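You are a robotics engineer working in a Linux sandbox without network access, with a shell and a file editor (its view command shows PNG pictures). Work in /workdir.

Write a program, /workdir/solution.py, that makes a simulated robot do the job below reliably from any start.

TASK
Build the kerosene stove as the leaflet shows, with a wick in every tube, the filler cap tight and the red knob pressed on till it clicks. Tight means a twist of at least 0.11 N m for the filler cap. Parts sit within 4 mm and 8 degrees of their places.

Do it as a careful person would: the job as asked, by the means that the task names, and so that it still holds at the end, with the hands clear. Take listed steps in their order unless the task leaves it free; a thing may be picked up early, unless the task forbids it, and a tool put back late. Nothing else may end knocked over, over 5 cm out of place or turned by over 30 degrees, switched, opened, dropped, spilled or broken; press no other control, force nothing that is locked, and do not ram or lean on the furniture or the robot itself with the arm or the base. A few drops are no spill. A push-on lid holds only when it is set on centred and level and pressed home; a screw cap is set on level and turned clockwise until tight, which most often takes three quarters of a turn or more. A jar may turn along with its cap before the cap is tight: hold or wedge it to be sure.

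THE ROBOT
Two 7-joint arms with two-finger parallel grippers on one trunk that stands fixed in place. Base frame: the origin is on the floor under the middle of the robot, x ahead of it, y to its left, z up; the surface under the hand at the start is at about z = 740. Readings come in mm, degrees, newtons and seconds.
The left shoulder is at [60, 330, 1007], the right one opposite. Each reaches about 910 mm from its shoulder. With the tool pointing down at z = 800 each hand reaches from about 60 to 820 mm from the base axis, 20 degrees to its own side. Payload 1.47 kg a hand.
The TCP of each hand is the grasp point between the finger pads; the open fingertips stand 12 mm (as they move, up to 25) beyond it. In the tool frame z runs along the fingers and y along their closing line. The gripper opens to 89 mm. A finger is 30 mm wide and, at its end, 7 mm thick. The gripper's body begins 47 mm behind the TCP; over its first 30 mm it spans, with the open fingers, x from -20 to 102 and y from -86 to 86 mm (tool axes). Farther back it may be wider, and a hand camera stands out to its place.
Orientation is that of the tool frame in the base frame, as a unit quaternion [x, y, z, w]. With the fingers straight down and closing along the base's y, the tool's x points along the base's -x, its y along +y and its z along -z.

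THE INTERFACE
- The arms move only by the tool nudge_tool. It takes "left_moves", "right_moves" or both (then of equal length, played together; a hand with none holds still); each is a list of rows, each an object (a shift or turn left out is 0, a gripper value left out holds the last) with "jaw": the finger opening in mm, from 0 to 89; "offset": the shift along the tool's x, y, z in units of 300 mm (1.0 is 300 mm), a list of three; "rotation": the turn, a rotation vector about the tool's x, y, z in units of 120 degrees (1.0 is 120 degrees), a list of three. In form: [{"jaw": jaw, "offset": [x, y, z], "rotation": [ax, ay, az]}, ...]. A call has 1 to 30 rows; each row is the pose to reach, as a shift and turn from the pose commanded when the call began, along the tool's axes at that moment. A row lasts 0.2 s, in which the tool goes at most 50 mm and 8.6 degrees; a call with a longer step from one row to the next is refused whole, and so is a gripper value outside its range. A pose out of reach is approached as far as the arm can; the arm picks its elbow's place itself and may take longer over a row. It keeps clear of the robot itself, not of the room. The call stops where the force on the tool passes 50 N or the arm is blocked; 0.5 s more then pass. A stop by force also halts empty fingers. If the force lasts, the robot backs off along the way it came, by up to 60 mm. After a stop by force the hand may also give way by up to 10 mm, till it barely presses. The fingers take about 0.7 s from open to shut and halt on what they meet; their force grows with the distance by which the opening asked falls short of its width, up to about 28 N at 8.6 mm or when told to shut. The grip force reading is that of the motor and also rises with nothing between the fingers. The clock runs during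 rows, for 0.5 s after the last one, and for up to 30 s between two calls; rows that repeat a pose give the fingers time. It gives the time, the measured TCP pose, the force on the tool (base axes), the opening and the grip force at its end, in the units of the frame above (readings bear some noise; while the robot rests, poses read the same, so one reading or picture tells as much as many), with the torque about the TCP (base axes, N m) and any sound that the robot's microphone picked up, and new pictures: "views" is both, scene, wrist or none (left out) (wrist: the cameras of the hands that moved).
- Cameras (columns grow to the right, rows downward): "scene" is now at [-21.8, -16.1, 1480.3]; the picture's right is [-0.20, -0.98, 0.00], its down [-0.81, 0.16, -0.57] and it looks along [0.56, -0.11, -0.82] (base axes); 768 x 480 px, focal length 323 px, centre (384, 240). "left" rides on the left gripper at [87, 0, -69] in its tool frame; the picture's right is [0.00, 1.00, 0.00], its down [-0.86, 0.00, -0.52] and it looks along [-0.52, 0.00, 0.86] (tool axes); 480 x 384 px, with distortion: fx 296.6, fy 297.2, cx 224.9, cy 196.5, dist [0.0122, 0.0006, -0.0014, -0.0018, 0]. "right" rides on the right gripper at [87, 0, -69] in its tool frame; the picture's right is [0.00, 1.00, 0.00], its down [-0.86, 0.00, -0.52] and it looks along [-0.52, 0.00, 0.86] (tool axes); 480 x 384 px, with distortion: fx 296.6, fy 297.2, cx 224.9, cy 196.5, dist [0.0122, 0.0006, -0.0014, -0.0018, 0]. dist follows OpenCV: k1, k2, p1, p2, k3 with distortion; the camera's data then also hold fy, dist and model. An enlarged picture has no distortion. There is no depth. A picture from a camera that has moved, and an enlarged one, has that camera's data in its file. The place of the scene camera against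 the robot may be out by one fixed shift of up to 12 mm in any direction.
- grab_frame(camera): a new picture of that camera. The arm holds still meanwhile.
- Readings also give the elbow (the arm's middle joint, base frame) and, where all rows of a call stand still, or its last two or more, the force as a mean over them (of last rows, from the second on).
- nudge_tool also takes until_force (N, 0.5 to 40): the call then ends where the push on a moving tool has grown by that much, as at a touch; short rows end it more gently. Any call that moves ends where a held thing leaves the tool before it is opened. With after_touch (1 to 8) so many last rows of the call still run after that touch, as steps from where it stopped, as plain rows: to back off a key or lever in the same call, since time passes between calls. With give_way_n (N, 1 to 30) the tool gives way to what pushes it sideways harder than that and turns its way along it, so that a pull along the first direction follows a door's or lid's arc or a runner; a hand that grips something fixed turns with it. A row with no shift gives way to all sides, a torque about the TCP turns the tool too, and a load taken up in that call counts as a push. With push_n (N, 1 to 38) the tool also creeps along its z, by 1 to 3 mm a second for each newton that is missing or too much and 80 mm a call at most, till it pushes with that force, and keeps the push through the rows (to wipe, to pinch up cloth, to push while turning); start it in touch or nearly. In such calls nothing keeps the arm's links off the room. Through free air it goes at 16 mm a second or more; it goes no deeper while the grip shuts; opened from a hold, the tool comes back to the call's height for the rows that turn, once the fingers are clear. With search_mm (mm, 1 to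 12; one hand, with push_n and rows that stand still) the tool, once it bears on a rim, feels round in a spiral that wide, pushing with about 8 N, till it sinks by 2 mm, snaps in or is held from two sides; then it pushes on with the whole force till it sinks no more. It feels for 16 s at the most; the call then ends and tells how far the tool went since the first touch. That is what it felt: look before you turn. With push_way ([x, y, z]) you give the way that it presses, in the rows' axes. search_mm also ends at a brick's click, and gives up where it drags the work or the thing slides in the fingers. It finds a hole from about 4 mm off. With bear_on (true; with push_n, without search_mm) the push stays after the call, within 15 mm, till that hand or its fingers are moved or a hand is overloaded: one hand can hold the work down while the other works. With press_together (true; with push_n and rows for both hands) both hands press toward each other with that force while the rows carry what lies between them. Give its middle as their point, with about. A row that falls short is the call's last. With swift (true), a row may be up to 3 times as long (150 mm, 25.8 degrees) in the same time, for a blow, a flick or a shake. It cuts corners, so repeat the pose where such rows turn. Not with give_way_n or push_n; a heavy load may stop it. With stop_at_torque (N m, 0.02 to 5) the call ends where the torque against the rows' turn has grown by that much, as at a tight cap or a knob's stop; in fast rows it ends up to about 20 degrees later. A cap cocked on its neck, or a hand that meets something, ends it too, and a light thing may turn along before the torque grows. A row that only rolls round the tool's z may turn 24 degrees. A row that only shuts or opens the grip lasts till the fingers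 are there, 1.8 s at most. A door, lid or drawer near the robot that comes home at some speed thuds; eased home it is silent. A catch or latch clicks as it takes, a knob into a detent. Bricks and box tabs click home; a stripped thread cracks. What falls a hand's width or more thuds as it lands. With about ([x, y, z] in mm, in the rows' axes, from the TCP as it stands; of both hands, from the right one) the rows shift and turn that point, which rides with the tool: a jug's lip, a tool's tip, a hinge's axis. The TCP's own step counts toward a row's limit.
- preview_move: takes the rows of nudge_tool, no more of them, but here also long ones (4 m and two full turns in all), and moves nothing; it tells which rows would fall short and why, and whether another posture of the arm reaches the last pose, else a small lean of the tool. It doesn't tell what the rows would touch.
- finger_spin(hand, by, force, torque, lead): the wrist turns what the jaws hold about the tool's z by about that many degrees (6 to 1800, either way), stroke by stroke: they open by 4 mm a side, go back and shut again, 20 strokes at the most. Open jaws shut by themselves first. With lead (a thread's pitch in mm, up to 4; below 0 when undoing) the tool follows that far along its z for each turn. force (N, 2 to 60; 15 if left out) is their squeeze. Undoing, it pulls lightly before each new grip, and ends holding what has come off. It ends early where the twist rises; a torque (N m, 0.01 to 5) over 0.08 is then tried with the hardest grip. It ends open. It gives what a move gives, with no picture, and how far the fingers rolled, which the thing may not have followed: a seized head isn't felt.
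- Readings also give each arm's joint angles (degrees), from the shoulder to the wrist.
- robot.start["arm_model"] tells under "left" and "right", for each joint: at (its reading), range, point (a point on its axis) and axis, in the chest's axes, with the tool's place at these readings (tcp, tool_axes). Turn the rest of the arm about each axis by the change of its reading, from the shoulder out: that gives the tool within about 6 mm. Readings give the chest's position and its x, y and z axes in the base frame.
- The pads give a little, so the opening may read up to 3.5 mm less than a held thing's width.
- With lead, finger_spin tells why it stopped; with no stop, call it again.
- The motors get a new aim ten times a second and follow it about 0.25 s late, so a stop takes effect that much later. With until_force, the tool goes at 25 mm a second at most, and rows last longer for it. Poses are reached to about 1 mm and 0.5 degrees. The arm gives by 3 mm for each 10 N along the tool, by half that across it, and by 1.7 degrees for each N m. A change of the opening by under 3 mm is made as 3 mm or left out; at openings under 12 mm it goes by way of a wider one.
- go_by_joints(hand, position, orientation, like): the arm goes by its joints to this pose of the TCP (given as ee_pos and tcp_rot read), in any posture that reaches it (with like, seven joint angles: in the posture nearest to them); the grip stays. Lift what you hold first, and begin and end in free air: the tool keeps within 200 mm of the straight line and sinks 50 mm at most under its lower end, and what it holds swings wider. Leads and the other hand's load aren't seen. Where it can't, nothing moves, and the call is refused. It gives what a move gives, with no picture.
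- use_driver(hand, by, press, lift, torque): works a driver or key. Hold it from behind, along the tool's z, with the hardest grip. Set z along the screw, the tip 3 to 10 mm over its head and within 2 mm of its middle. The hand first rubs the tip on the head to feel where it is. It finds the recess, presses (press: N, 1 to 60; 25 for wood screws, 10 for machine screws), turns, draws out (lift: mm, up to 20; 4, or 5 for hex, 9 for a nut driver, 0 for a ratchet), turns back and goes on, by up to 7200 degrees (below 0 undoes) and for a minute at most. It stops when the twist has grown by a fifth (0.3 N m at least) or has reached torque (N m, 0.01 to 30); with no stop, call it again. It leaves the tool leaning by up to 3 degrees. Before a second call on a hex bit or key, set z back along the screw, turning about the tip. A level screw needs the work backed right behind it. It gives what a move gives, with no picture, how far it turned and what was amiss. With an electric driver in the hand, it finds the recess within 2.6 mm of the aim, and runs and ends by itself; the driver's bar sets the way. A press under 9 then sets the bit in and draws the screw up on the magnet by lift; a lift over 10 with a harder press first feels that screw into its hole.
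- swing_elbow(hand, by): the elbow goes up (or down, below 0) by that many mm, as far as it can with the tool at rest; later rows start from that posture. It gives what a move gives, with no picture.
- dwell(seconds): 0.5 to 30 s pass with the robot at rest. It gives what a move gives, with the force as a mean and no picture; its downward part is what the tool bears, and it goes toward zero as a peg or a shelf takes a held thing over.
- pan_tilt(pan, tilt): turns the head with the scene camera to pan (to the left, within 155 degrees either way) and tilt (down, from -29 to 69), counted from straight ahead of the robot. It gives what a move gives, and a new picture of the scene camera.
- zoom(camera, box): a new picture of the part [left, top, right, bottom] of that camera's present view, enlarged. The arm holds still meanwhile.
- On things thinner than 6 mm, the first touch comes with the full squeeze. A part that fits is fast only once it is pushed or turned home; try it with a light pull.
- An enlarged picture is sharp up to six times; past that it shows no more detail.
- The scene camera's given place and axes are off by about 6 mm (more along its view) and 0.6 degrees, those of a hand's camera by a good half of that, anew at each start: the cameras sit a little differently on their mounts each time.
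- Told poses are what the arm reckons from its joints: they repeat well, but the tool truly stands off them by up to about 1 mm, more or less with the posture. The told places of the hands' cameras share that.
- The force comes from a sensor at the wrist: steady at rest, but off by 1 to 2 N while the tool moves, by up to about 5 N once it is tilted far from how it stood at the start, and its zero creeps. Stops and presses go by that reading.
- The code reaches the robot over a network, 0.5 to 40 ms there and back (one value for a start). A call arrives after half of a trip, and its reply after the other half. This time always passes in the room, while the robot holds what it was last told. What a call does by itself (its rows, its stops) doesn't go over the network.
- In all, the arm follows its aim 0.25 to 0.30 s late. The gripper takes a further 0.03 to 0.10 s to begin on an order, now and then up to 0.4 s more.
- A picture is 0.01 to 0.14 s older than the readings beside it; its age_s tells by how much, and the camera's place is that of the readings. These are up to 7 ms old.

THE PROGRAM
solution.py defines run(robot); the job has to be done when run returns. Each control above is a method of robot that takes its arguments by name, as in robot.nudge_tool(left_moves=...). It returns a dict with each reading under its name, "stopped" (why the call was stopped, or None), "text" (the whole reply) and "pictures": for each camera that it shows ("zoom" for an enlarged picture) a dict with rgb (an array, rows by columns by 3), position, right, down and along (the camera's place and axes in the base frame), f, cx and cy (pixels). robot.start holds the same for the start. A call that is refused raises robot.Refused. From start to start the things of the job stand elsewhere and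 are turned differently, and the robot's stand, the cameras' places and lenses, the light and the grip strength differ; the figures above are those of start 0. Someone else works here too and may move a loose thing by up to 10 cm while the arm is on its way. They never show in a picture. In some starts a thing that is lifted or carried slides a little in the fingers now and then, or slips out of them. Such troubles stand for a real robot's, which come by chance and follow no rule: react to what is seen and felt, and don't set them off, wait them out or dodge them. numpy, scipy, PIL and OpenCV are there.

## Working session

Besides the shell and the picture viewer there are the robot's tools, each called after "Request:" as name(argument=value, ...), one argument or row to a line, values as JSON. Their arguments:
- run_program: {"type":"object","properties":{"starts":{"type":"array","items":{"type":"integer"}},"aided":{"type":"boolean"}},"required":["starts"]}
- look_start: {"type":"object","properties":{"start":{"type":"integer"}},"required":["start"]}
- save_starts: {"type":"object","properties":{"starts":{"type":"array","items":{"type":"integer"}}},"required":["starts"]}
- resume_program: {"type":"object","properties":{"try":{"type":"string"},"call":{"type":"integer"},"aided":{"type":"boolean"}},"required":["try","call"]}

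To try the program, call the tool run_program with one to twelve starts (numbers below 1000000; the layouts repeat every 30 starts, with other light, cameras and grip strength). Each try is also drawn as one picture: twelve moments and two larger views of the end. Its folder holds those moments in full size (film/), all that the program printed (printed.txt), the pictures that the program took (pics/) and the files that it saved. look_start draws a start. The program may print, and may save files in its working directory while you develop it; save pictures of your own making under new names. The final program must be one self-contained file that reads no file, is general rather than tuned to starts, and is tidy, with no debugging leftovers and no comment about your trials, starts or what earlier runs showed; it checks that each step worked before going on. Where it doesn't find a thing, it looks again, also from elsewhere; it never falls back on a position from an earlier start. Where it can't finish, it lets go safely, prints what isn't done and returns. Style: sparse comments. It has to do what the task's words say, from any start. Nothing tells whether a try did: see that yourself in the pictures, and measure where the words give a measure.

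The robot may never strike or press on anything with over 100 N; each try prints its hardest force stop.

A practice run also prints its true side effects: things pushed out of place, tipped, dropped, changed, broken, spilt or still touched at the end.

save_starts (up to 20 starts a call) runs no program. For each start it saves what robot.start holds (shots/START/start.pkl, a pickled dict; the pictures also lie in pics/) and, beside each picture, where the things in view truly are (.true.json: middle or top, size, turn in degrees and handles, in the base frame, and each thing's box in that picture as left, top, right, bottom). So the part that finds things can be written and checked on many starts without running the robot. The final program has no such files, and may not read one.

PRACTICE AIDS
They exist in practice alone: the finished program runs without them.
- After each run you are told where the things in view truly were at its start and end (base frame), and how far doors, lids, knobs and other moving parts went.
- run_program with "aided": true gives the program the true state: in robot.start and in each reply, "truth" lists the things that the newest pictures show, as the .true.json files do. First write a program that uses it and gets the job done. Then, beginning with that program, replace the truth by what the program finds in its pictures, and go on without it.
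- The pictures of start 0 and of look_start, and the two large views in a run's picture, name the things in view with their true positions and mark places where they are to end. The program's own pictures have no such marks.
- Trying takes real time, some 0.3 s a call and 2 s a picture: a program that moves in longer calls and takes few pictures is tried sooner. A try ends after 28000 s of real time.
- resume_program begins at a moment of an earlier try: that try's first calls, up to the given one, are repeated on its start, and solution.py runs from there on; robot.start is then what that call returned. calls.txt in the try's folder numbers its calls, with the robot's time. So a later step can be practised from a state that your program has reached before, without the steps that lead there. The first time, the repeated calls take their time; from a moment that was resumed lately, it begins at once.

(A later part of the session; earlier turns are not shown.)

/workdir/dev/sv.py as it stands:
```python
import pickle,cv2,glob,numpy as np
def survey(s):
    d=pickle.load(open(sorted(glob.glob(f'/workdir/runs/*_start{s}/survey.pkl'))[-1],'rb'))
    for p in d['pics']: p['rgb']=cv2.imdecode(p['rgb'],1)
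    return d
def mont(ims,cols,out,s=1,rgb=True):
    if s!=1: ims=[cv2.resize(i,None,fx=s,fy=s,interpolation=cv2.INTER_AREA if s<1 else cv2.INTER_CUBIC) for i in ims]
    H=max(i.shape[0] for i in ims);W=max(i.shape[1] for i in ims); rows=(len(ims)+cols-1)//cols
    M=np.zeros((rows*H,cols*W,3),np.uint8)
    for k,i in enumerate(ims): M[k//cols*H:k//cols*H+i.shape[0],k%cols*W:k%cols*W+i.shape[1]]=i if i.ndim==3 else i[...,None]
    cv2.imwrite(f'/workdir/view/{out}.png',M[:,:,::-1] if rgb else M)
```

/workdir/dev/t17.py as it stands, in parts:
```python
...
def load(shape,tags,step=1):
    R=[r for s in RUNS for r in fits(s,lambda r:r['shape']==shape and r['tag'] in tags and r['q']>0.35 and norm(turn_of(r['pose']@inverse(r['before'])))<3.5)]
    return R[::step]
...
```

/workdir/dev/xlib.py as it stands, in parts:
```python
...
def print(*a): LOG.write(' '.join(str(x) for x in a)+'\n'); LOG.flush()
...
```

```bash
cd /workdir; cat src/40_arm.py
```

```text
# ---------------------------------------------------------------- arms

class Arm:
    """Its load lay in the tool's frame as taken and now lies at hold; felt is how far it hung below at a touch."""
    WRIST_BACK, WRIST_ASIDE, UPPER, FORE = 247.0, 76.0, 297.7, 351.2
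    NEAR, FAR = 160.0, 636.0
    HOME_JOINTS = [-9, -36, 0, 118, 0, 97, 81]

    def __init__(self, robot, name):
        self.robot, self.name = robot, name
        self.side = 1 if name == 'left' else -1
        self.shoulder = np.array([60.0, 330.0 * self.side, 1007.0])
        self.reply = robot.start
        self.aim = self.pose
        self.home = shift(330, 370 * self.side, 1150) @ tool_down(-90 * self.side)
        self.wide = shift(*self.shoulder) @ turn(z=60 * self.side) @ shift(*-self.shoulder) @ self.home
        self.load = self.grip = self.taken = self.hold = self.felt = None

    def read(self, key):
        return np.array(self.reply[f'{self.name}_{key}'], float)

    @property
    def pose(self):
        pose = shift(*self.read('ee_pos'))
        pose[:3, :3] = Rotation.from_quat(self.read('tcp_rot')).as_matrix()
        return pose

    @property
    def width(self):
        return float(self.read('width'))

    @property
    def empty(self):
        return self.width < 1.5

    def at(self, pose):
        return np.allclose(self.aim, pose, rtol=0.01, atol=0.05)

    def crosses(self, pose):
        """Whether the hand would come near the other one's home."""
        return (self.side * carry(pose, [[0, 0, 0], [0, 0, -self.WRIST_BACK]])[:, 1]).min() < -160

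    def bearing(self, point):
        return np.degrees(np.arctan2(point[1] - self.shoulder[1], point[0] - self.shoulder[0]))

    def winding(self, pose):
        """Roll of the wrist, 0 to 360; the last joint's stops lie at both ends."""
        return (heading(pose) - self.bearing(pose[:3, 3])) % 360

    def wrist(self, pose):
        flange = carry(pose, [0, 0, -self.WRIST_BACK]) - self.shoulder
        aside = flange - pose[:3, 2] * (flange @ pose[:3, 2])
        return flange - self.WRIST_ASIDE * aside / norm(aside)

    def links(self):
        """Points along the upper arm and the forearm."""
        elbow, wrist = self.read('elbow'), self.shoulder + self.wrist(self.pose)
        return np.vstack([np.linspace(self.shoulder, elbow, 6), np.linspace(elbow, wrist, 7)])

    def bend(self, pose):
        """Angle by which the tool points below the forearm's axis; near 0 the wrist may flip over."""
        wrist = self.wrist(pose)
        span = norm(wrist)
        at_wrist = np.arccos(min(1, (span ** 2 + self.FORE ** 2 - self.UPPER ** 2) / (2 * span * self.FORE)))
        pitch = np.arcsin(wrist[2] / span) - at_wrist - np.radians(12.7)
        return np.degrees(np.arcsin(pose[:3, 2] @ np.r_[wrist[:2] / norm(wrist[:2]) * np.sin(pitch), -np.cos(pitch)]))

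    def slack(self, pose):
        """How far inside the arm's reach a pose lies."""
        span = norm(self.wrist(pose))
        if not self.NEAR < span < self.FAR:
            return min(self.FAR - span, span - self.NEAR)
        return min(self.FAR - span, span - self.NEAR, 3 * (160 - abs(self.winding(pose) - 180)), 3 * self.bend(pose))

    def within_reach(self, pose):
        for _ in range(4):
            wrist = self.wrist(pose)
            excess = norm(wrist) - np.clip(norm(wrist), self.NEAR, self.FAR)
            if not excess:
                break
            pose = shift(*polar(-excess, self.bearing(pose[:3, 3]))) @ pose
        return pose

    def between(self, a, b, fractions):
        """Poses on the way from a to b that keep within reach, and the wrist bent and off its stops."""
        lean_a, lean_b = (turn(z=-heading(p)) @ shift(*-p[:3, 3]) @ p for p in (a, b))
        swing = turn_of(inverse(lean_a) @ lean_b)
        wind_a, wind_b = self.winding(a), self.winding(b)
        least_bend, poses = min(25, self.bend(a), self.bend(b)), []
        for s in fractions:
            point = a[:3, 3] + s * (b[:3, 3] - a[:3, 3])
            yaw = self.bearing(point) + wind_a + s * (wind_b - wind_a)
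            pose = shift(*point) @ turn(z=yaw) @ lean_a @ turn(*s * swing)
            if 0.001 < s < 0.999:
                lack = max(0, least_bend - self.bend(pose))
                pose = shift(*point) @ turn(*polar(lack, self.bearing(point) + 90)) @ shift(*-point) @ pose
                pose = self.within_reach(pose)
            poses.append(pose)
        return poses

    def glide(self, a, b, speed=45.0, ramp=2):
        """Rows of an eased move."""
        marks = np.linspace(0, 1, 25)
        probe = self.between(a, b, marks)
        cost = np.cumsum([0] + [row_count(p, q, speed) for p, q in zip(probe, probe[1:])])
        count = int(np.ceil(cost[-1])) + ramp
        middle = np.arange(count) + 0.5
        steps = np.minimum(1, np.minimum(middle, count - middle) / max(ramp, 0.5))
        poses = [a]
        for pose in self.between(a, b, np.interp(np.cumsum(steps) / steps.sum() * cost[-1], cost, marks)):
            last, parts = poses[-1], int(row_count(poses[-1], pose, 45) / 1.08) + 1
            step = inverse(last) @ pose
            poses += [last @ motion(np.r_[step[:3, 3], turn_of(step)] * (i + 1) / parts) for i in range(parts)]
        return poses[1:]

    def rows(self, poses, jaw=None):
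        rows, swing = [], np.zeros(3)
        for pose in poses:
            step = inverse(self.aim) @ pose
            short = turn_of(step)
            swing = min(short, short * (1 - 360 / max(norm(short), 1e-6)), key=lambda way: norm(way - swing))
            rows.append({'offset': (step[:3, 3] / 300).tolist(), 'rotation': (swing / 120).tolist()})
        return rows if jaw is None else [{**row, 'jaw': float(jaw)} for row in rows]

    def play(self, poses, jaw=None, **options):
        """Runs through the poses; gives the reason for a stop, or None."""
        while poses:
            count = 1
            while count < min(30, len(poses)) and norm(turn_of(inverse(self.aim) @ poses[count])) < 170:
                count += 1
            part, poses = poses[:count], poses[count:]
            self.reply = self.robot.nudge_tool(**{f'{self.name}_moves': self.rows(part, jaw)}, **options)
            self.aim = part[-1]
            self.say(f'play{count}')  #DEV
            stop = self.reply['stopped'] or ('out of reach' if 'out of reach' in self.reply['text'] else None)
            if stop or 'push_n' in options:
                self.aim = self.pose
            if self.load and self.empty:
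                part, self.load = self.load, None
                part.pose = self.pose @ self.hold
                raise Trouble(f'the {part.kind.name} slipped out of the fingers')
            if stop:
                return stop
        return None

    def settle(self):
        """Corrects the commanded pose where a stop has left it unknown."""
        goal = self.aim
        for _ in range(3):
            miss = inverse(goal) @ self.pose
            if norm(miss[:3, 3]) < 1.5 and norm(turn_of(miss)) < 0.8:
                return
            log('   settle', miss[:3, 3], turn_of(miss))  #DEV
            self.aim = self.pose
            if self.feel(goal):
                break
        if norm(self.pose[:3, 3] - goal[:3, 3]) > 3:
            self.aim = self.pose
            raise Trouble(f'the {self.name} hand did not reach its place')

    def move(self, *goals, jaw=None, speed=45.0, rest=2):
        poses = []
        for a, b in zip((self.aim,) + goals, goals):
            poses += self.glide(a, b, speed)
        stop = self.play(poses + [goals[-1]] * rest, jaw)
        if stop:
            raise Trouble(stop)
        self.settle()

    def feel(self, goal, speed=4.0, force=4.0):
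        """A slow move that ends at a touch; tells whether it did."""
        self.play(self.glide(self.aim, goal, speed, 1) + [goal], until_force=force)
        return bool(self.reply['stopped'])

    def jaws(self, opening):
        self.play([self.aim] * 3, opening)
        return self.width

    def can_follow(self, *goals):
        marks = np.linspace(0, 1, 30 // len(goals) + 1)[1:]
        poses = [pose for a, b in zip((self.aim,) + goals, goals) for pose in self.between(a, b, marks)]
        text = self.robot.preview_move(**{f'{self.name}_moves': self.rows(poses)})['text']
        log('   preview', text[:300])  #DEV
        return 'every row is in reach' in text

    @property
    def twisted(self):
        joints = self.read('joint angles')
        return abs(joints[2]) > 55 or abs(joints[4]) > 110 or joints[5] < 0

    def untwist(self):
        """Goes home by the joints, into a posture with the elbow up."""
        self.reply = self.robot.go_by_joints(
            hand=self.name, position=self.home[:3, 3].tolist(), like=self.HOME_JOINTS,
            orientation=Rotation.from_matrix(self.home[:3, :3]).as_quat().tolist())
        self.aim = self.pose
        self.say('untwist')  #DEV

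    def raise_elbow(self):
        wrist = self.wrist(self.aim)
        span = norm(wrist)
        along = (span ** 2 + self.UPPER ** 2 - self.FORE ** 2) / (2 * span)
        across = np.sqrt(max(self.UPPER ** 2 - along ** 2, 0))
        top = self.shoulder[2] + (along * wrist[2] + across * norm(wrist[:2])) / span
        sag = top - self.read('elbow')[2]
        if sag > 20:
            with contextlib.suppress(self.robot.Refused):
                self.reply = self.robot.swing_elbow(hand=self.name, by=float(sag))
            self.say(f'elbow {sag:.0f}')  #DEV

    def say(self, tag):  #DEV
        L, h = self.reply, self.name  #DEV
        extra = [l for l in L['text'].split('\n') if not l.startswith(('time', 'left_', 'right_', 'chest', 'head', 'left joints', 'right joints'))]  #DEV
        log('   ', tag, 't', L['time'], h[0], L[h + '_ee_pos'], 'y%.0f l%.0f' % (heading(self.pose), 180 - lean(self.pose)), 'F', L[h + '_ft_force'], 'Tz', L[h + '_ft_torque'][2], 'w', L[h + '_width'], 'q', [int(q) for q in L[h + '_joint angles']], 'b%.0f' % self.bend(self.pose), 'e', (self.pose - self.aim)[:3, 3].round(1), extra or '')  #DEV
```

```bash
cd /workdir; cat src/50_bench.py
```

```text
# ---------------------------------------------------------------- the workplace

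MIDDLE = np.array([520.0, 0.0, TABLE])


class Obstacles:
    def __init__(self, things, boards):
        self.points = np.vstack([np.zeros((0, 3))] + [thing.cloud for thing in things])
        self.boards = boards

    def gap(self, arm, pose, width, floor=TABLE):
        """Room around the hand and the forearm, up to 25. The ground is known well and counts as farther."""
        middle, half = hand_boxes(round(width))
        lowest = (carry(pose, middle)[:, 2] - half @ np.abs(pose[2, :3])).min()
        ground = min(lowest - floor, hand_distance(pose, width, self.boards) if lowest < BOARD + 8 else 8.5)
        if ground < 0:
            return 3 * (ground - 1)
        points = self.points[np.abs(self.points[:, :2] - pose[:2, 3]).max(1) < 550]
        gap = min(3 * (ground - 1), hand_distance(pose, width, points))
        wrist = arm.wrist(pose)
        forearm = arm.shoulder + np.outer([1, 0.87, 0.74], wrist)
        points = points[points[:, 2] > forearm[:, 2].min() - LINK_RADIUS - 25]
        return min(gap, norm(points[:, None] - forearm).min(initial=100) - LINK_RADIUS)

    def rooms(self, kind, pose):
        """How far a part stands, seen from above, from the things and from the boards that rise beside it."""
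        axis, floor = carry(pose, np.outer(np.linspace(0, kind.height, 7), UP)), kind.shape.lowest(pose)
        return [norm(points[points[:, 2] > floor + 4, None, :2] - axis[:, :2]).min(0, initial=200) - kind.radius
                for points in (self.points, self.boards)]

    def carrying_gap(self, arm, pose, width):
        gap = self.gap(arm, pose, width)
        if arm.load:
            kind, held = arm.load.kind, pose @ arm.hold
            local = carry(inverse(held), self.points)
            near = (norm(local[:, :2]) < kind.radius + 25) & (local[:, 2] > -25) & (local[:, 2] < kind.height + 25)
            gap = min(gap, kind.shape.distance(local[near]).min(initial=25), kind.shape.lowest(held) - BOARD)
        return gap


class Bench:
    """The table as the cameras have shown it, and the ways over it."""

    def __init__(self, robot):
        self.robot = robot
        self.arms = [Arm(robot, 'left'), Arm(robot, 'right')]
        self.cameras = {name: Camera(name, robot.start['pictures'][name], arm)
                        for name, arm in zip(('left', 'right', 'scene'), self.arms + [None])}
        self.tank = None
        self.fixtures, self.loose, self.fitted, self.first_views = [], [], [], []
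        self.boards, self.ground, self.bounds = np.zeros((0, 3)), np.zeros((0, 4)), np.zeros((1, 3))
        self.detours = itertools.cycle([(0, 300, 0), (130, 250, 40), (-60, 400, -35)])

    def parts(self):
        for part in self.fitted:
            part.pose = self.tank.pose @ part.seat
        return [self.tank] * (self.tank is not None) + self.fitted + self.loose

    def things(self, *without):
        """All that stands on the table."""
        return [thing for thing in self.parts() + self.fixtures if thing not in without]

    def obstacles(self, *without):
        return Obstacles(self.things(*without), self.boards)

    def around(self, point, *without):
        """What may hide something at that point."""
        for arm in self.arms:
            if arm.load:
                arm.load.pose = arm.pose @ arm.hold
        things = self.things() + [arm.load for arm in self.arms if arm.load]
        return [thing for thing in things if thing not in without and norm(thing.pose[:2, 3] - point[:2]) < 260]

    def missing(self, kind):
        known = self.loose + self.fitted + [arm.load for arm in self.arms if arm.load]
        return kind.count - sum(part.kind is kind for part in known)

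    def outside(self, points):
        """How far points lie beyond the stretch of table on which the work was laid out."""
        return (points[..., :2] @ self.bounds[:, :2].T + self.bounds[:, 2]).max(-1)

    def on_bare_table(self, point):
        bare = self.ground[(self.ground[:, 2] == TABLE) & (self.ground[:, 3] > 15)]
        return norm(bare[:, :2] - point[:2]).min(initial=100) < 10

    def clearings(self, part):
        """Some free and flat spots amid the work, to set a part down on; the handiest first."""
        size = part.kind.span if lean(part.pose) > 45 else part.kind.radius
        spots = self.ground[(self.ground[:, 3] > min(size + 15, 60)) & (self.outside(self.ground) < 20)]
        room = cKDTree(self.obstacles(part).points[:, :2]).query(spots[:, :2])[0]
        worth = np.minimum(room, 120) + np.minimum(spots[:, 3], 60) - 0.25 * norm(spots[:, :2] - (430, 0))
        chosen = []
        for i in np.argsort(-worth):
            if room[i] > size + 20 and all(norm(spots[i, :3] - spot) > 100 for spot in chosen):
                chosen.append(spots[i, :3])
        return chosen[:4]

    # -- ways

    def way(self, arm, goal, jaw=None):
        """Up, across and down, as low as leaves room; None if there is no such way or the arm cannot follow it."""
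        obstacles, start, width = self.obstacles(), arm.aim, max(arm.width, jaw or 0)
        ends = [(pose[:3, 3], obstacles.carrying_gap(arm, pose, width)) for pose in (start, goal)]
        ends = [(end, min(gap - 1, 0.7 * gap)) for end, gap in ends]

        def clear(a, b):
            steps = int(norm(a[:3, 3] - b[:3, 3]) / 20 + norm(turn_of(inverse(a) @ b)) / 10) + 2
            return all(obstacles.carrying_gap(arm, pose, width)
                       > min([18] + [gap + 0.1 * norm(pose[:2, 3] - end[:2]) for end, gap in ends])
                       for pose in arm.between(a, b, np.linspace(0, 1, steps)))

        def exits(pose, height, sideways):
            """The free ways from a pose up to that height."""
            def raised(low, back=0):
                return arm.within_reach(shift(*polar(-back, arm.bearing(low[:3, 3])), height - low[2, 3]) @ low)

            ways = [[pose, raised(pose)]] + [[pose, raised(pose), raised(pose, 80)]] * sideways
            asides = [shift(*polar(110, angle)) @ pose for angle in range(0, 360, 45) if sideways]
            ways += [[pose, aside, raised(aside)] for aside in asides if arm.slack(aside) > 5]
            return [way for way in ways if all(clear(a, b) for a, b in zip(way, way[1:]))]

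        for sideways, height in itertools.product((False, True), np.arange(max(start[2, 3], goal[2, 3]), 1250, 20)):
            for up, down in itertools.product(exits(start, height, sideways), exits(goal, height, sideways)):
                if clear(up[-1], down[-1]):
                    log(f'  way {arm.name} at {height:.0f} {len(up)} {len(down)} to', goal[:3, 3])  #DEV
                    way = up + down[::-1]
                    way = [b for a, b in zip(way, way[1:]) if not np.allclose(a, b, atol=0.001)] or [goal]
                    return way if arm.can_follow(*way) else None
        return None

    def travel(self, arm, goal, jaw=None):
        self.make_room(arm, goal)
        way = self.way(arm, goal, jaw)
        if not way and arm.twisted:
            self.unwind(arm)
            way = self.way(arm, goal, jaw)
        if not way:
            raise Trouble(f'there is no free way for the {arm.name} hand')
        arm.move(*way, jaw=jaw, speed=25 if arm.load else 45)
        arm.raise_elbow()

    def unwind(self, arm):
        """Takes an arm home by its joints, from as high as it can rise."""
        for height in range(1170, 960, -50):
            way = self.way(arm, arm.within_reach(shift(z=max(0, height - arm.aim[2, 3])) @ arm.aim))
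            if way:
                arm.move(*way, speed=25)
                return arm.untwist()
        raise Trouble(f'the {arm.name} arm is stuck')

    def other(self, arm):
        return self.arms[arm.side > 0]

    def park(self, arm):
        other = self.other(arm)
        if not arm.at(arm.home):
            if other.crosses(other.aim) and not arm.crosses(arm.aim):
                self.park(other)
            try:
                self.travel(arm, arm.home)
            except Trouble:
                return self.unwind(arm)
        if np.abs(arm.read('joint angles') - arm.HOME_JOINTS).max() > 30:
            with contextlib.suppress(self.robot.Refused):
                arm.untwist()

    def make_room(self, arm, *goals):
        other = self.other(arm)
        if any(map(arm.crosses, goals)) and not other.at(other.wide):
            self.park(other)
            self.travel(other, other.wide)

    def ready(self, arm, *goals):
        """Gives this arm a good posture, and room to go to those poses."""
        other = self.other(arm)
        if not other.at(other.wide):
            self.park(other)
        if arm.twisted:
            self.park(arm)
        self.make_room(arm, *goals)

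    def hover_to_see(self, arm, point, distance, winding):
        """Brings the hand's camera over a point, with the wrist rolled about so far; tells whether it could."""
        options = []
        for wind, tilt, aside, more in itertools.product(range(25, 340, 10), range(-10, 50, 10), (10, 18, 26, 34),
                                                         (0, 60)):
            axes = tool_down(arm.bearing(point) + wind * arm.side, tilt)
            eye = point - (distance + more) * (axes @ turn(y=-aside))[:3, 2]
            pose = shift(*eye - carry(axes, self.cameras[arm.name].mount[:3, 3])) @ axes
            if pose[2, 3] > 1040 and arm.slack(pose) > 10:
                options.append((abs(wind - winding) + 0.7 * abs(tilt) + 0.5 * abs(aside - 26) + 0.2 * more, pose))
        obstacles = self.obstacles()
        for _, pose in sorted(options, key=lambda option: option[0]):
            if obstacles.carrying_gap(arm, pose, arm.width) > 20:
                self.ready(arm)
                with contextlib.suppress(Trouble):
                    self.travel(arm, pose)
                    return True
                break
        return False

    # -- looking

    def look(self, name, point=None, radius=0):
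        """A list with one new view of the point, or of all that the camera sees; empty if it is out of sight."""
        camera = self.cameras[name]
        box = [0, 0, *camera.size.tolist()] if point is None else camera.box(point, radius)
        if box is None:
            return []
        picture = self.robot.zoom(camera=name, box=box)['pictures']['zoom']
        view = View(picture, camera, [(arm.pose, arm.width) for arm in self.arms],
                    np.vstack([arm.links() for arm in self.arms]))
        note_view(view, picture)  #DEV
        return [view]

    def look_over_table(self):
        for arm in self.arms:
            self.park(arm)
        views = [view for x in (380, 660) for y in (-340, 0, 340) for view in self.look('scene', [x, y, 780], 190)]
        for view, before in zip(views, self.first_views):
            view.before = before
        return views

    def look_round(self, point, radius):
        """Close views of a point from all sides."""
        arm, views = self.arms[int(point[1] < 0)], []
        for winding in (70, 180, 290):
            if self.hover_to_see(arm, point, 410, winding):
                views += self.look(arm.name, point, radius)
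        self.park(arm)
        return views + self.look('scene', point, radius)

    def fly_over(self, middle):
        """The hands' views of the table and closer ones of its middle, each time from other places."""
        ahead, aside, roll = next(self.detours)
        middle, views, close = middle + 70 * UP, [], []
        for arm in self.arms:
            views += self.look(arm.name)
            board = middle + [ahead, aside * arm.side, -50]
            for point, distance, winding in ((board, 450, 230), (middle, 370, 290), (middle, 370, 180),
                                             (middle, 370, 70), (board, 450, 80)):
                if self.hover_to_see(arm, point, distance, winding + roll):
                    views += self.look(arm.name)
                    close += self.look(arm.name, point, 125) if point is middle else []
            self.park(arm)
        return views, close

    def stove(self):
        """The tank with those fitted parts that show clear edges, and those parts."""
        shape = TANK
        parts = [part for part in self.fitted if part.kind.name in ('red knob', 'filler cap', 'heat shield')]
        for part in parts:
            shape += part.shape.moved(*part.seat[:3, 3])
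        if any(part.kind.name == 'outer sleeve' for part in self.fitted):
            shape += tube(57, 71, 160)
        return shape, parts

    def find_tank(self, views):
        shape, parts = self.stove()
        if self.tank:
            pose, others = self.tank.pose, [part for part in self.fitted if part not in parts]
            for least, cover in (0.45, []), (0.35, [Thing(COVER, pose)]):
                fit = Fit(shape, pose, pose, [3, 3, 0, 0, 0, 1.5], nearest_views(views, self.tank.middle, 2),
                          others + cover).search().refine()
                log('  find tank', fit.quality(), fit.seen)  #DEV
                if fit.quality() > least:
                    self.tank.pose = fit.pose
                    return
        guesses = standing_guesses(replace(STOVE, shape=shape), Area(views, (200, -550), (950, 550), 3), [])
        found = detect(1, guesses, views, [])
        if not found:
            raise Trouble('the tank is not to be seen')
        self.tank = Part(STOVE, shift(*found[0].pose[:2, 3], TABLE) @ turn(z=heading(found[0].pose)))

    def calibrate(self, close, scene):
        """Takes the cameras' mounting errors from the tank, which all of them see."""
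        pose = self.tank.pose
        singles = [Fit(TANK, pose, pose, [9, 9, 0, 0, 0, 1], [view]).search(8) for view in close]
        singles = [single for single in singles if single.quality() > 0.4]
        if len({single.views[0].camera for single in singles}) < 2 or len(singles) < 4:
            raise Trouble('the hands do not see the tank')
        pose = pose @ motion(np.mean([single.change for single in singles], 0))
        fit = Fit(TANK, pose, pose @ shift(z=80), [6, 6, 0, 0, 0, 1], [single.views[0] for single in singles])
        for view, single in zip(fit.views, singles):
            found, meant = (carry(p, 80 * UP) for p in (single.pose, pose))
            fit.slips[view] = (view.project(found) - view.project(meant)) / view.scale(meant)
        fit.refine((4, 4, 3, 2, 1.5), True)
        axes, camera = fit.pose @ shift(z=80), self.cameras['scene']
        seen = Fit(TANK, fit.pose, axes, [15, 15, 0, 0, 0, 1], scene).search(8)
        camera.error = inverse(camera.mount) @ fit.pose @ inverse(seen.pose) @ camera.mount @ camera.error
        seen = Fit(TANK, fit.pose, axes, [0] * 6, scene).refine((4, 3, 2, 1.5, 1.5), True)
        log('calibrated', fit.pose[:3, 3], heading(fit.pose), fit.quality(), seen.quality(), [c.error[:3, 3] for c in self.cameras.values()])  #DEV
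        if min(fit.quality(), seen.quality()) < 0.45:
            raise Trouble('the cameras do not agree on the tank')
        self.tank.pose = fit.pose

    def get_bearings(self):
        """The first look at the table."""
        self.tank, self.fixtures, self.loose = None, [], []
        for camera in self.cameras.values():
            camera.error = np.eye(4)
        scene, whole = self.look_over_table(), self.look('scene')
        balance(self.cameras['scene'], whole, MIDDLE)
        try:
            self.find_tank(scene)
        except Trouble:
            views = self.fly_over(MIDDLE)[0]
            for arm in self.arms:
                balance(self.cameras[arm.name], views, MIDDLE)
            self.find_tank(scene + views)
        self.fixtures = find_leaflet(whole + scene, self.tank.pose[:3, 3])
        views, close = self.fly_over(self.tank.pose[:3, 3])
        self.calibrate(close, scene)
        for camera in self.cameras.values():
            balance(camera, scene + views, self.tank.pose[:3, 3])
        self.map_ground(scene + views)
        self.find_parts(scene + views, wary=False)
        if any(self.missing(kind) for kind in KINDS.values()):
            self.survey(KINDS.values())
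        self.first_views = scene
        self.bounds = ConvexHull(np.vstack([self.tank.cloud] + [part.middle for part in self.loose])[:, :2]).equations

    def survey(self, needed, spot=None):
        """Looks for the parts anew, first near a spot, then all over while a needed one is missing."""
        for round_ in range(3):
            views = self.look_over_table()
            self.find_tank(views)
            if spot is not None and not round_:
                views += self.look_round(spot, 150)
            else:
                wide, close = self.fly_over(self.tank.pose[:3, 3])
                self.map_ground(views + wide)
                views += wide + close
            self.find_parts(views, wary=True)
            if not any(self.missing(kind) for kind in needed):
                return

    def table(self, views):
        x, y = self.tank.pose[:2, 3]
        return Area(views, (x - 330, y - 680), (x + 420, y + 680))

    def map_ground(self, views):
        """Notes where the boards lie, and for the bare places how far the next thing or edge is."""
        area, ground = self.table(views), []
        for paint, z in ((BARE, TABLE), (WOOD, BOARD)):
            mask = cv2.morphologyEx(np.uint8(area.paint(paint, z) > 0.45), cv2.MORPH_OPEN, np.ones((3, 3)))
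            margin = area.step * cv2.distanceTransform(np.pad(mask, 1), cv2.DIST_L2, 3)[1:-1, 1:-1]
            ground.append(np.dstack([area.xy, 0 * margin + z, margin])[::5, ::5].reshape(-1, 4))
        spots = area.xy[::2, ::2][cv2.dilate(mask, None, iterations=2)[::2, ::2] > 0]
        self.boards, self.ground = np.c_[spots, np.full(len(spots), BOARD)], np.vstack(ground)

    def still_there(self, part, views):
        others = self.around(part.middle, part)
        views = nearest_views(views, part.middle, 3, others)
        fit = Fit(part.shape, part.pose, part.axes, [2, 2, 1.5, 1, 1, 0], views, others)
        return fit.search(4).refine().quality() > 0.28 or fit.seen < 25

    def guesses(self, kind, table, search):
        if search is standing_guesses:
            return list(itertools.islice(search(kind, table, self.parts()), 60))
        stove = Area(table.views, self.tank.pose[:2, 3] - 130, self.tank.pose[:2, 3] + 130)
        guesses = (search(kind, table, TABLE + 9 * np.arange(4), self.things())
                   + search(kind, stove, TABLE + 9 * np.arange(4, 20), self.things()))
        return sorted(guesses, key=lambda guess: -guess[0])

    def find_parts(self, views, wary):
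        """Keeps the loose parts that are still there and adds the missing ones. Those in doubt get a closer look."""
        self.loose = [part for part in self.loose if self.still_there(part, views)]
        note_bench(self, views)  #DEV
        table = self.table(views)
        for search, kind in itertools.product((standing_guesses, stray_guesses, leaning_guesses), KINDS.values()):
            guesses = self.guesses(kind, table, search) if self.missing(kind) else []
            for _ in range(3):
                others = [thing for thing in self.things() if thing.shape is not kind.holder]
                found = detect(self.missing(kind), guesses, views, others)
                for part in found:
                    guesses = [guess for guess in guesses if not guess[1].clashes([part])]
                    if part.in_holder:
                        self.note_holder(part)
                    if part.in_holder or not (wary or part.stray or kind.tumbles) or self.confirm(part):
                        self.loose.append(part)
                        if not part.in_holder: log('  ', part.kind.name, part.middle, 'lean %.1f' % lean(part.pose), 'axis', part.pose[:3, 2])  #DEV
                if not found or not self.missing(kind):
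                    break

    def note_holder(self, part):
        self.fixtures = [thing for thing in self.fixtures if norm(thing.pose[:2, 3] - part.pose[:2, 3]) > 15]
        self.fixtures.append(Thing(part.kind.holder, part.pose))

    def confirm(self, part):
        views = self.look_round(part.middle, 25 + part.kind.span)
        dump('close', dict(kind=part.kind.name, pose=part.pose, stray=part.stray, views=[(v.number, v.pose, v.play) for v in views], others=[(name_of(o.shape), o.pose) for o in self.things()]))  #DEV
        quality = recognise(part, views, self.things())
        if quality > 0.45:
            part.pose, part.examined = close_fit(part, views, self.around(part.middle, part)).pose, True
        log(f'   examined {part.kind.name} q {quality:.2f}', part.middle)  #DEV
        return quality > 0.45

    def refit(self, part, arm):
        """Measures a loose part from close by; by the hand's camera alone if the arm is in the other's way."""
        radius = 25 + part.kind.span
        close, far = self.look(arm.name, part.middle, radius), self.look('scene', part.middle, radius + 20)
        for views, least in (close + far, 0.35), (close, 0.45):
            fit = close_fit(part, views, self.around(part.middle, part))
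            note_fit('refit', fit, part.pose)  #DEV
            if fit.quality() > least:
                part.pose = fit.pose
                return
        raise Trouble(f'the {part.kind.name} is not where it was')

    def sight(self, arm, point, radius):
        """Follows the tank, and gives new views of the point that agree with it."""
        views, (shape, parts), followed = [], self.stove(), False
        for view in self.look(arm.name, point, radius) + self.look('scene', point, radius + 20):
            others = self.around(point, self.tank, *parts)
            fit = Fit(shape, self.tank.pose, shift(*point), [2, 2, 1.5, 0, 0, 0.6], [view], others)
            sure = fit.search(4).refine().quality() > 0.4 and fit.seen > 60
            note_fit('tank', fit, self.tank.pose)  #DEV
            if sure and view.camera.arm:
                self.tank.pose = shift(z=TABLE - fit.pose[2, 3]) @ fit.pose
            if sure:
                view.told, view.play = self.tank.pose @ inverse(fit.pose) @ view.told, 0.0005
            if sure or view.camera.arm:
                views.append(view)
            followed |= sure
        if not followed:
            raise Trouble('the tank is not where it was')
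        return views
```

View /workdir/runs/053_start279/film.png

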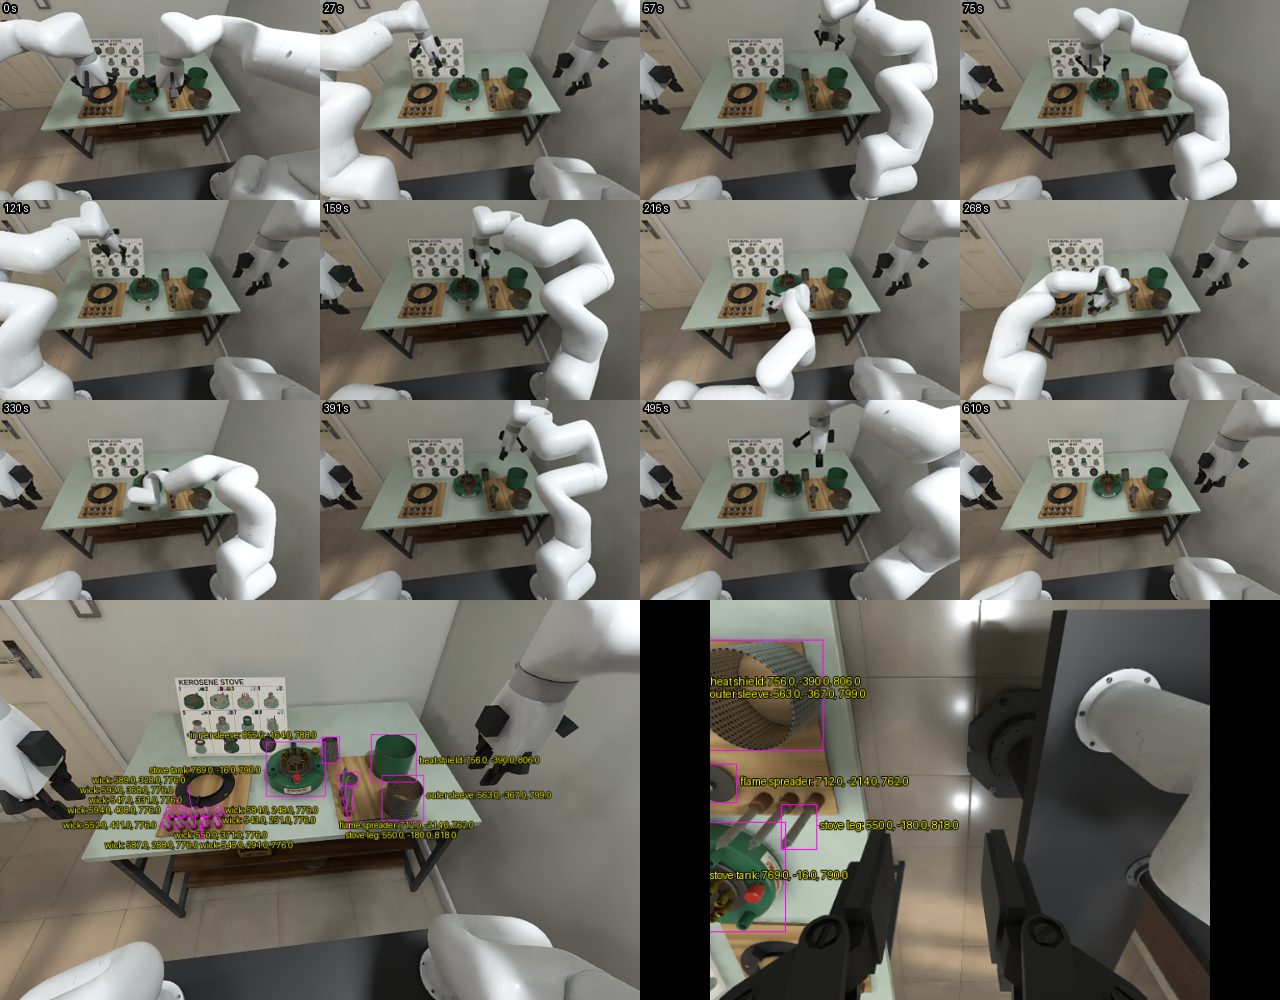

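```bash
cd /workdir; cat dev/off.py | head -60; ls dev; ls shots | tr '\n' ' '; python3 - <<'E'
import json,glob
for s in range(30):
    fs=glob.glob(f'/workdir/shots/{s}/pics/*scene*.true.json')+glob.glob(f'/workdir/shots/{s}/*scene*.true.json')
    if not fs: print(s,'none'); continue
    T=json.load(open(fs[0]))
    T=T if isinstance(T,list) else T.get('things',T)
    print(s,[(t.get('middle'),t.get('turn') or t.get('turned')) for t in T if 'tank' in str(t.get('name'))] or str(T)[:200])
E
```

```text
import sys,glob,time,json,os; sys.path.insert(0,'/workdir/dev')
from sv import *
OFFLINE=True
for f in sorted(glob.glob('/workdir/src/[0-9]*.py')): exec(compile(open(f).read(),f,'exec'))
class FakeArm:
    pose=np.eye(4)
def rundir(s): return sorted(glob.glob(f'/workdir/runs/{s}*' if '_' in str(s) else f'/workdir/runs/*_start{s}'))[-1]
def picture(f):
    p=json.load(open(f[:-4]+'.json')); p['rgb']=cv2.imread(f)[...,::-1].copy(); return p
def cameras(d):
    return {n:Camera(n,picture(f'{d}/pics/000_{n}.png'),FakeArm() if n!='scene' else None) for n in ('left','right','scene')}
def draw(fit,v,z=2,pad=20,size=None):
    o=Outline(v,fit.shape,fit.pose,fit.axes,fit.others,3,fit.slips.get(v,np.zeros(2)))
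    if not o.count: return np.zeros((10,10,3),np.uint8)
    lo=np.maximum(o.pixels.min(0)-pad,0).astype(int); hi=np.minimum(o.pixels.max(0)+pad,v.size).astype(int)
    if size: z=size/max(hi-lo)
    im=cv2.resize(((v.rgb[lo[1]:hi[1],lo[0]:hi[0]]/255)**.75*255).astype(np.uint8),None,fx=z,fy=z,interpolation=cv2.INTER_CUBIC)
    for q in o.pixels: cv2.circle(im,tuple(np.round((q-lo+.5)*z-.5).astype(int).tolist()),1 if z>2.5 else 0,(255,0,255),-1)
    return im
def dumps(d):
    out=[]
    with open(f'{d}/dump.pkl','rb') as f:
        while True:
            try: out.append(pickle.load(f))
            except EOFError: return out
def things_of(rows):
    shapes={'leaflet':LEAFLET_BULK}
    out=[Part(KINDS[n],p) if n in KINDS else Thing(shapes.get(n,WICK_HOLDER),p) for n,p,s in rows]
    for t,r in zip(out,rows): t.seat=r[2]; t.name=r[0]
    return out
def notes(s,tag='bench'):
    """list of (bench, views) as noted in a run"""
    d=rundir(s); D=dumps(d); files=sorted(glob.glob(f'{d}/pics/*_zoom.png'),key=lambda f:int(os.path.basename(f).split('_')[0])); meta={m[0]:m for t,m in D if t=='view'}
    files=files[len(files)-len(meta):]
    for t,n in D:
        if t!=tag: continue
        cams=cameras(d)
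        for k,c in cams.items(): c.error,c.white=n['cameras'][k]
        b=Bench.__new__(Bench); b.cameras=cams; b.arms=[]; b.boards=n['boards']; b.tank=Part(STOVE,n['tank'])
        b.loose,b.fitted,b.fixtures=(things_of(n[g]) for g in ('loose','fitted','fixtures'))
        vs=[]
        for i in n['views']:
            v=View(picture(files[i-1]),cams[meta[i][1]],*meta[i][2:4]); v.number=i; vs.append(v)
        yield b,vs
def crop(v,point,r,size=150):
    c=v.project(point); h=int(r*v.scale(point))
    return cv2.resize(cv2.getRectSubPix(((v.rgb/255)**.75*255).astype(np.uint8),(2*h,2*h),tuple(map(float,c))),(size,size),interpolation=cv2.INTER_AREA if 2*h>size else cv2.INTER_CUBIC)
def label(im,t):
    im=np.ascontiguousarray(im); cv2.putText(im,str(t),(2,11),0,.4,(255,255,0),1); return im
def _views(d,D):
    files=sorted(glob.glob(f'{d}/pics/*_zoom.png'),key=lambda f:int(os.path.basename(f).split('_')[0])); meta={m[0]:m for t,m in D if t=='view'}
    files=files[len(files)-len(meta):]
    cams=cameras(d)
    n=next(n for t,n in D if t=='bench')
    for k,c in cams.items(): c.white=n['cameras'][k][1]
    def view(i,pose,play):
        v=View(picture(files[i-1]),cams[meta[i][1]],*meta[i][2:4]); v.number=i; v.told=pose; v.play=play; return v
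    return view
def thing(n,p): return (Leaflet if n=='LEAFLET_BULK' else Thing)(globals()[n],p)
def fits(s,want=lambda r:True,tag='fit'):
big.py
build.py
cal30.pkl
cal31.pkl
cal32.pkl
cal33.pkl
cal34.pkl
cal35.pkl
cal36.pkl
cal37.pkl
cal38.pkl
cal39.pkl
cal40.pkl
cal41.pkl
chk.py
collect.py
e40.py
e41.py
e42.py
e43.py
e44.py
e45.py
ed.py
ends.py
final_043.py
final_047.py
final_052.py
fm.py
lastscene.py
lg.sh
m_f.py
m_parts.py
m_parts2.py
m_tank.py
meas.py
mm.py
mont.py
off.py
p_256.py
p_capflip.py
p_drop.py
p_drop2.py
p_drop3.py
p_drop4.py
p_lane.py
p_push.py
p_resume.py
p_survey.py
p_twist.py
slides.py
spot.py
src_v1
st.py
sv.py
t1.py
t10.py
t11.py
t12.py
t13.py
t14.py
t15.py
t16.py
t17.py
t18.py
t19.py
t2.py
t20.py
t21.py
t22.py
t23.py
t24.py
t25.py
t26.py
t27.py
t28.py
t29.py
t3.py
t30.py
t31.py
t32.py
t33.py
t34.py
t35.py
t36.py
t37.py
t4.py
t40.py
t41.py
t42.py
t43.py
t44.py
t45.py
t5.py
t50.py
t51.py
t52.py
t53.py
t54.py
t55.py
t56.py
t57.py
t58.py
t59.py
t6.py
t60.py
t61.py
t7.py
t70.py
t71.py
t72.py
t73.py
t74.py
t75.py
t76.py
t77.py
t78.py
t79.py
t8.py
t9.py
tank.pkl
tr.sh
wst.py
xlib.py
0 1 10 11 12 13 14 15 16 17 18 19 2 20 21 22 23 24 25 26 27 28 29 3 4 5 6 7 8 9 0 [(None, None)]
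1 [(None, None)]
2 [(None, None)]
3 [(None, None)]
4 [(None, None)]
5 [(None, None)]
6 [(None, None)]
7 [(None, None)]
8 [(None, None)]
9 [(None, None)]
10 [(None, None)]
11 [(None, None)]
12 [(None, None)]
13 [(None, None)]
14 [(None, None)]
15 [(None, None)]
16 [(None, None)]
17 [(None, None)]
18 [(None, None)]
19 [(None, None)]
20 [(None, None)]
21 [(None, None)]
22 [(None, None)]
23 [(None, None)]
24 [(None, None)]
25 [(None, None)]
26 [(None, None)]
27 [(None, None)]
28 [(None, None)]
29 [(None, None)]
```

```bash
cd /workdir; sed -n 52,114p src/30_things.py; sed -n 147,205p src/30_things.py
```

```text
class EndGrip(FlankGrip):
    """For a rod that lies against something: a corner of each pad covers one of its ends."""

    def pose(self, tilt, side=1):
        corner = shift(tilt * (15.5 - self.beyond), 0, self.beyond - fingertip(self.width))
        return shift(z=self.level) @ turn(x=90) @ tool_down(0) @ corner


@dataclass(eq=False)
class Kind:
    """A sort of part. Its marks (paint, weight, radius, heights) are rings of colour around its axis.
    Above its seat it is lined up at the hovers, meets its guide at entry and may be let go below guided.
    The telltale shows at one end only; a reversible part has two like ends."""
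    name: str
    shape: Shape
    paint: tuple
    marks: tuple
    grips: tuple = ()
    hovers: tuple = ()
    entry: float = 0.0
    guided: float = 0.0
    count: int = 1
    holder: Shape = None
    telltale: Shape = None
    reversible: bool = False
    tipping: float = 0.0
    period: int = 0

    def radius(self):
        return max(np.hypot(x, y) + r for x, y, r, *_ in self.shape.tubes)

    def height(self):
        return max(row[5] for row in self.shape.tubes)

    @property
    def span(self):
        return max(self.radius, self.height / 2)

    @property
    def flip(self):
        return shift(z=self.height) @ turn(y=180)

    @property
    def may_lie(self):
        return self.reversible or self.telltale is not None

    @property
    def slender(self):
        return bool(self.radius < 10)

    @property
    def tumbles(self):
        """So small that it may be found any way up."""
        return bool(self.span < 20)

    def rest(self, tip=0, angle=0):
        """The pose on a floor at the origin, tipped over toward that angle."""
        pose = turn(z=angle) @ turn(y=tip) @ shift(z=-self.height / 2)
        return shift(z=-self.shape.lowest(pose)) @ pose
@dataclass(eq=False)
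class Thing:
    shape: Shape
    pose: np.ndarray

    @property
    def cloud(self):
        return carry(self.pose, self.shape.cloud)

    def hides(self, points, eye):
        back = inverse(self.pose)
        return self.shape.hides(carry(back, points), carry(back, eye))

    def distance(self, points):
        return self.shape.distance(carry(inverse(self.pose), points))


class Leaflet(Thing):
    def distance(self, points):
        x, y, z = carry(inverse(self.pose), points).T
        return np.max([0.5 * z - 0.87 * x - 6, np.abs(y) - 212, x - 300], 0)


class Part(Thing):
    """A stray part does not stand as it was laid out. A fitted one has a seat in the tank's frame."""

    def __init__(self, kind, pose, in_holder=False, stray=False):
        super().__init__(kind.shape, pose)
        self.kind, self.in_holder, self.stray = kind, in_holder, stray
        self.examined, self.seat = False, None

    @property
    def axes(self):
        return self.pose @ shift(z=self.kind.height / 2)

    @property
    def middle(self):
        return self.axes[:3, 3]

    @property
    def tipping(self):
        """How far its lean is in doubt."""
        return 0.5 if self.in_holder else max(self.kind.tipping, 3 if self.examined else 9 * self.stray)

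    def clashes(self, things):
        """Tells whether it takes up the room of one of the things."""
        kind, cloud = self.kind, self.cloud
        hull = Thing(tube(kind.radius, 0, kind.height), self.pose)
        things = [thing for thing in things if norm(thing.pose[:2, 3] - self.middle[:2]) < 300]
        peers = [thing for thing in things if isinstance(thing, Part) and abs(thing.kind.radius - kind.radius) < 6]
        return (any(np.mean(thing.distance(cloud) < -1) > 0.15 for thing in things)
                or any(hull.distance([peer.middle])[0] < 3 for peer in peers))

    def flat(self):
        """The nearest pose in which it rests flat on the table, a board or the tank."""
        hinge, angle = np.cross(UP, self.pose[:3, 2]), lean(self.pose)
        hinge *= (90 * round(angle / 90) - angle) / (norm(hinge) + 1e-9)
        pose = shift(*self.middle) @ turn(*hinge) @ shift(*-self.middle) @ self.pose
        lowest = self.shape.lowest(pose)
```

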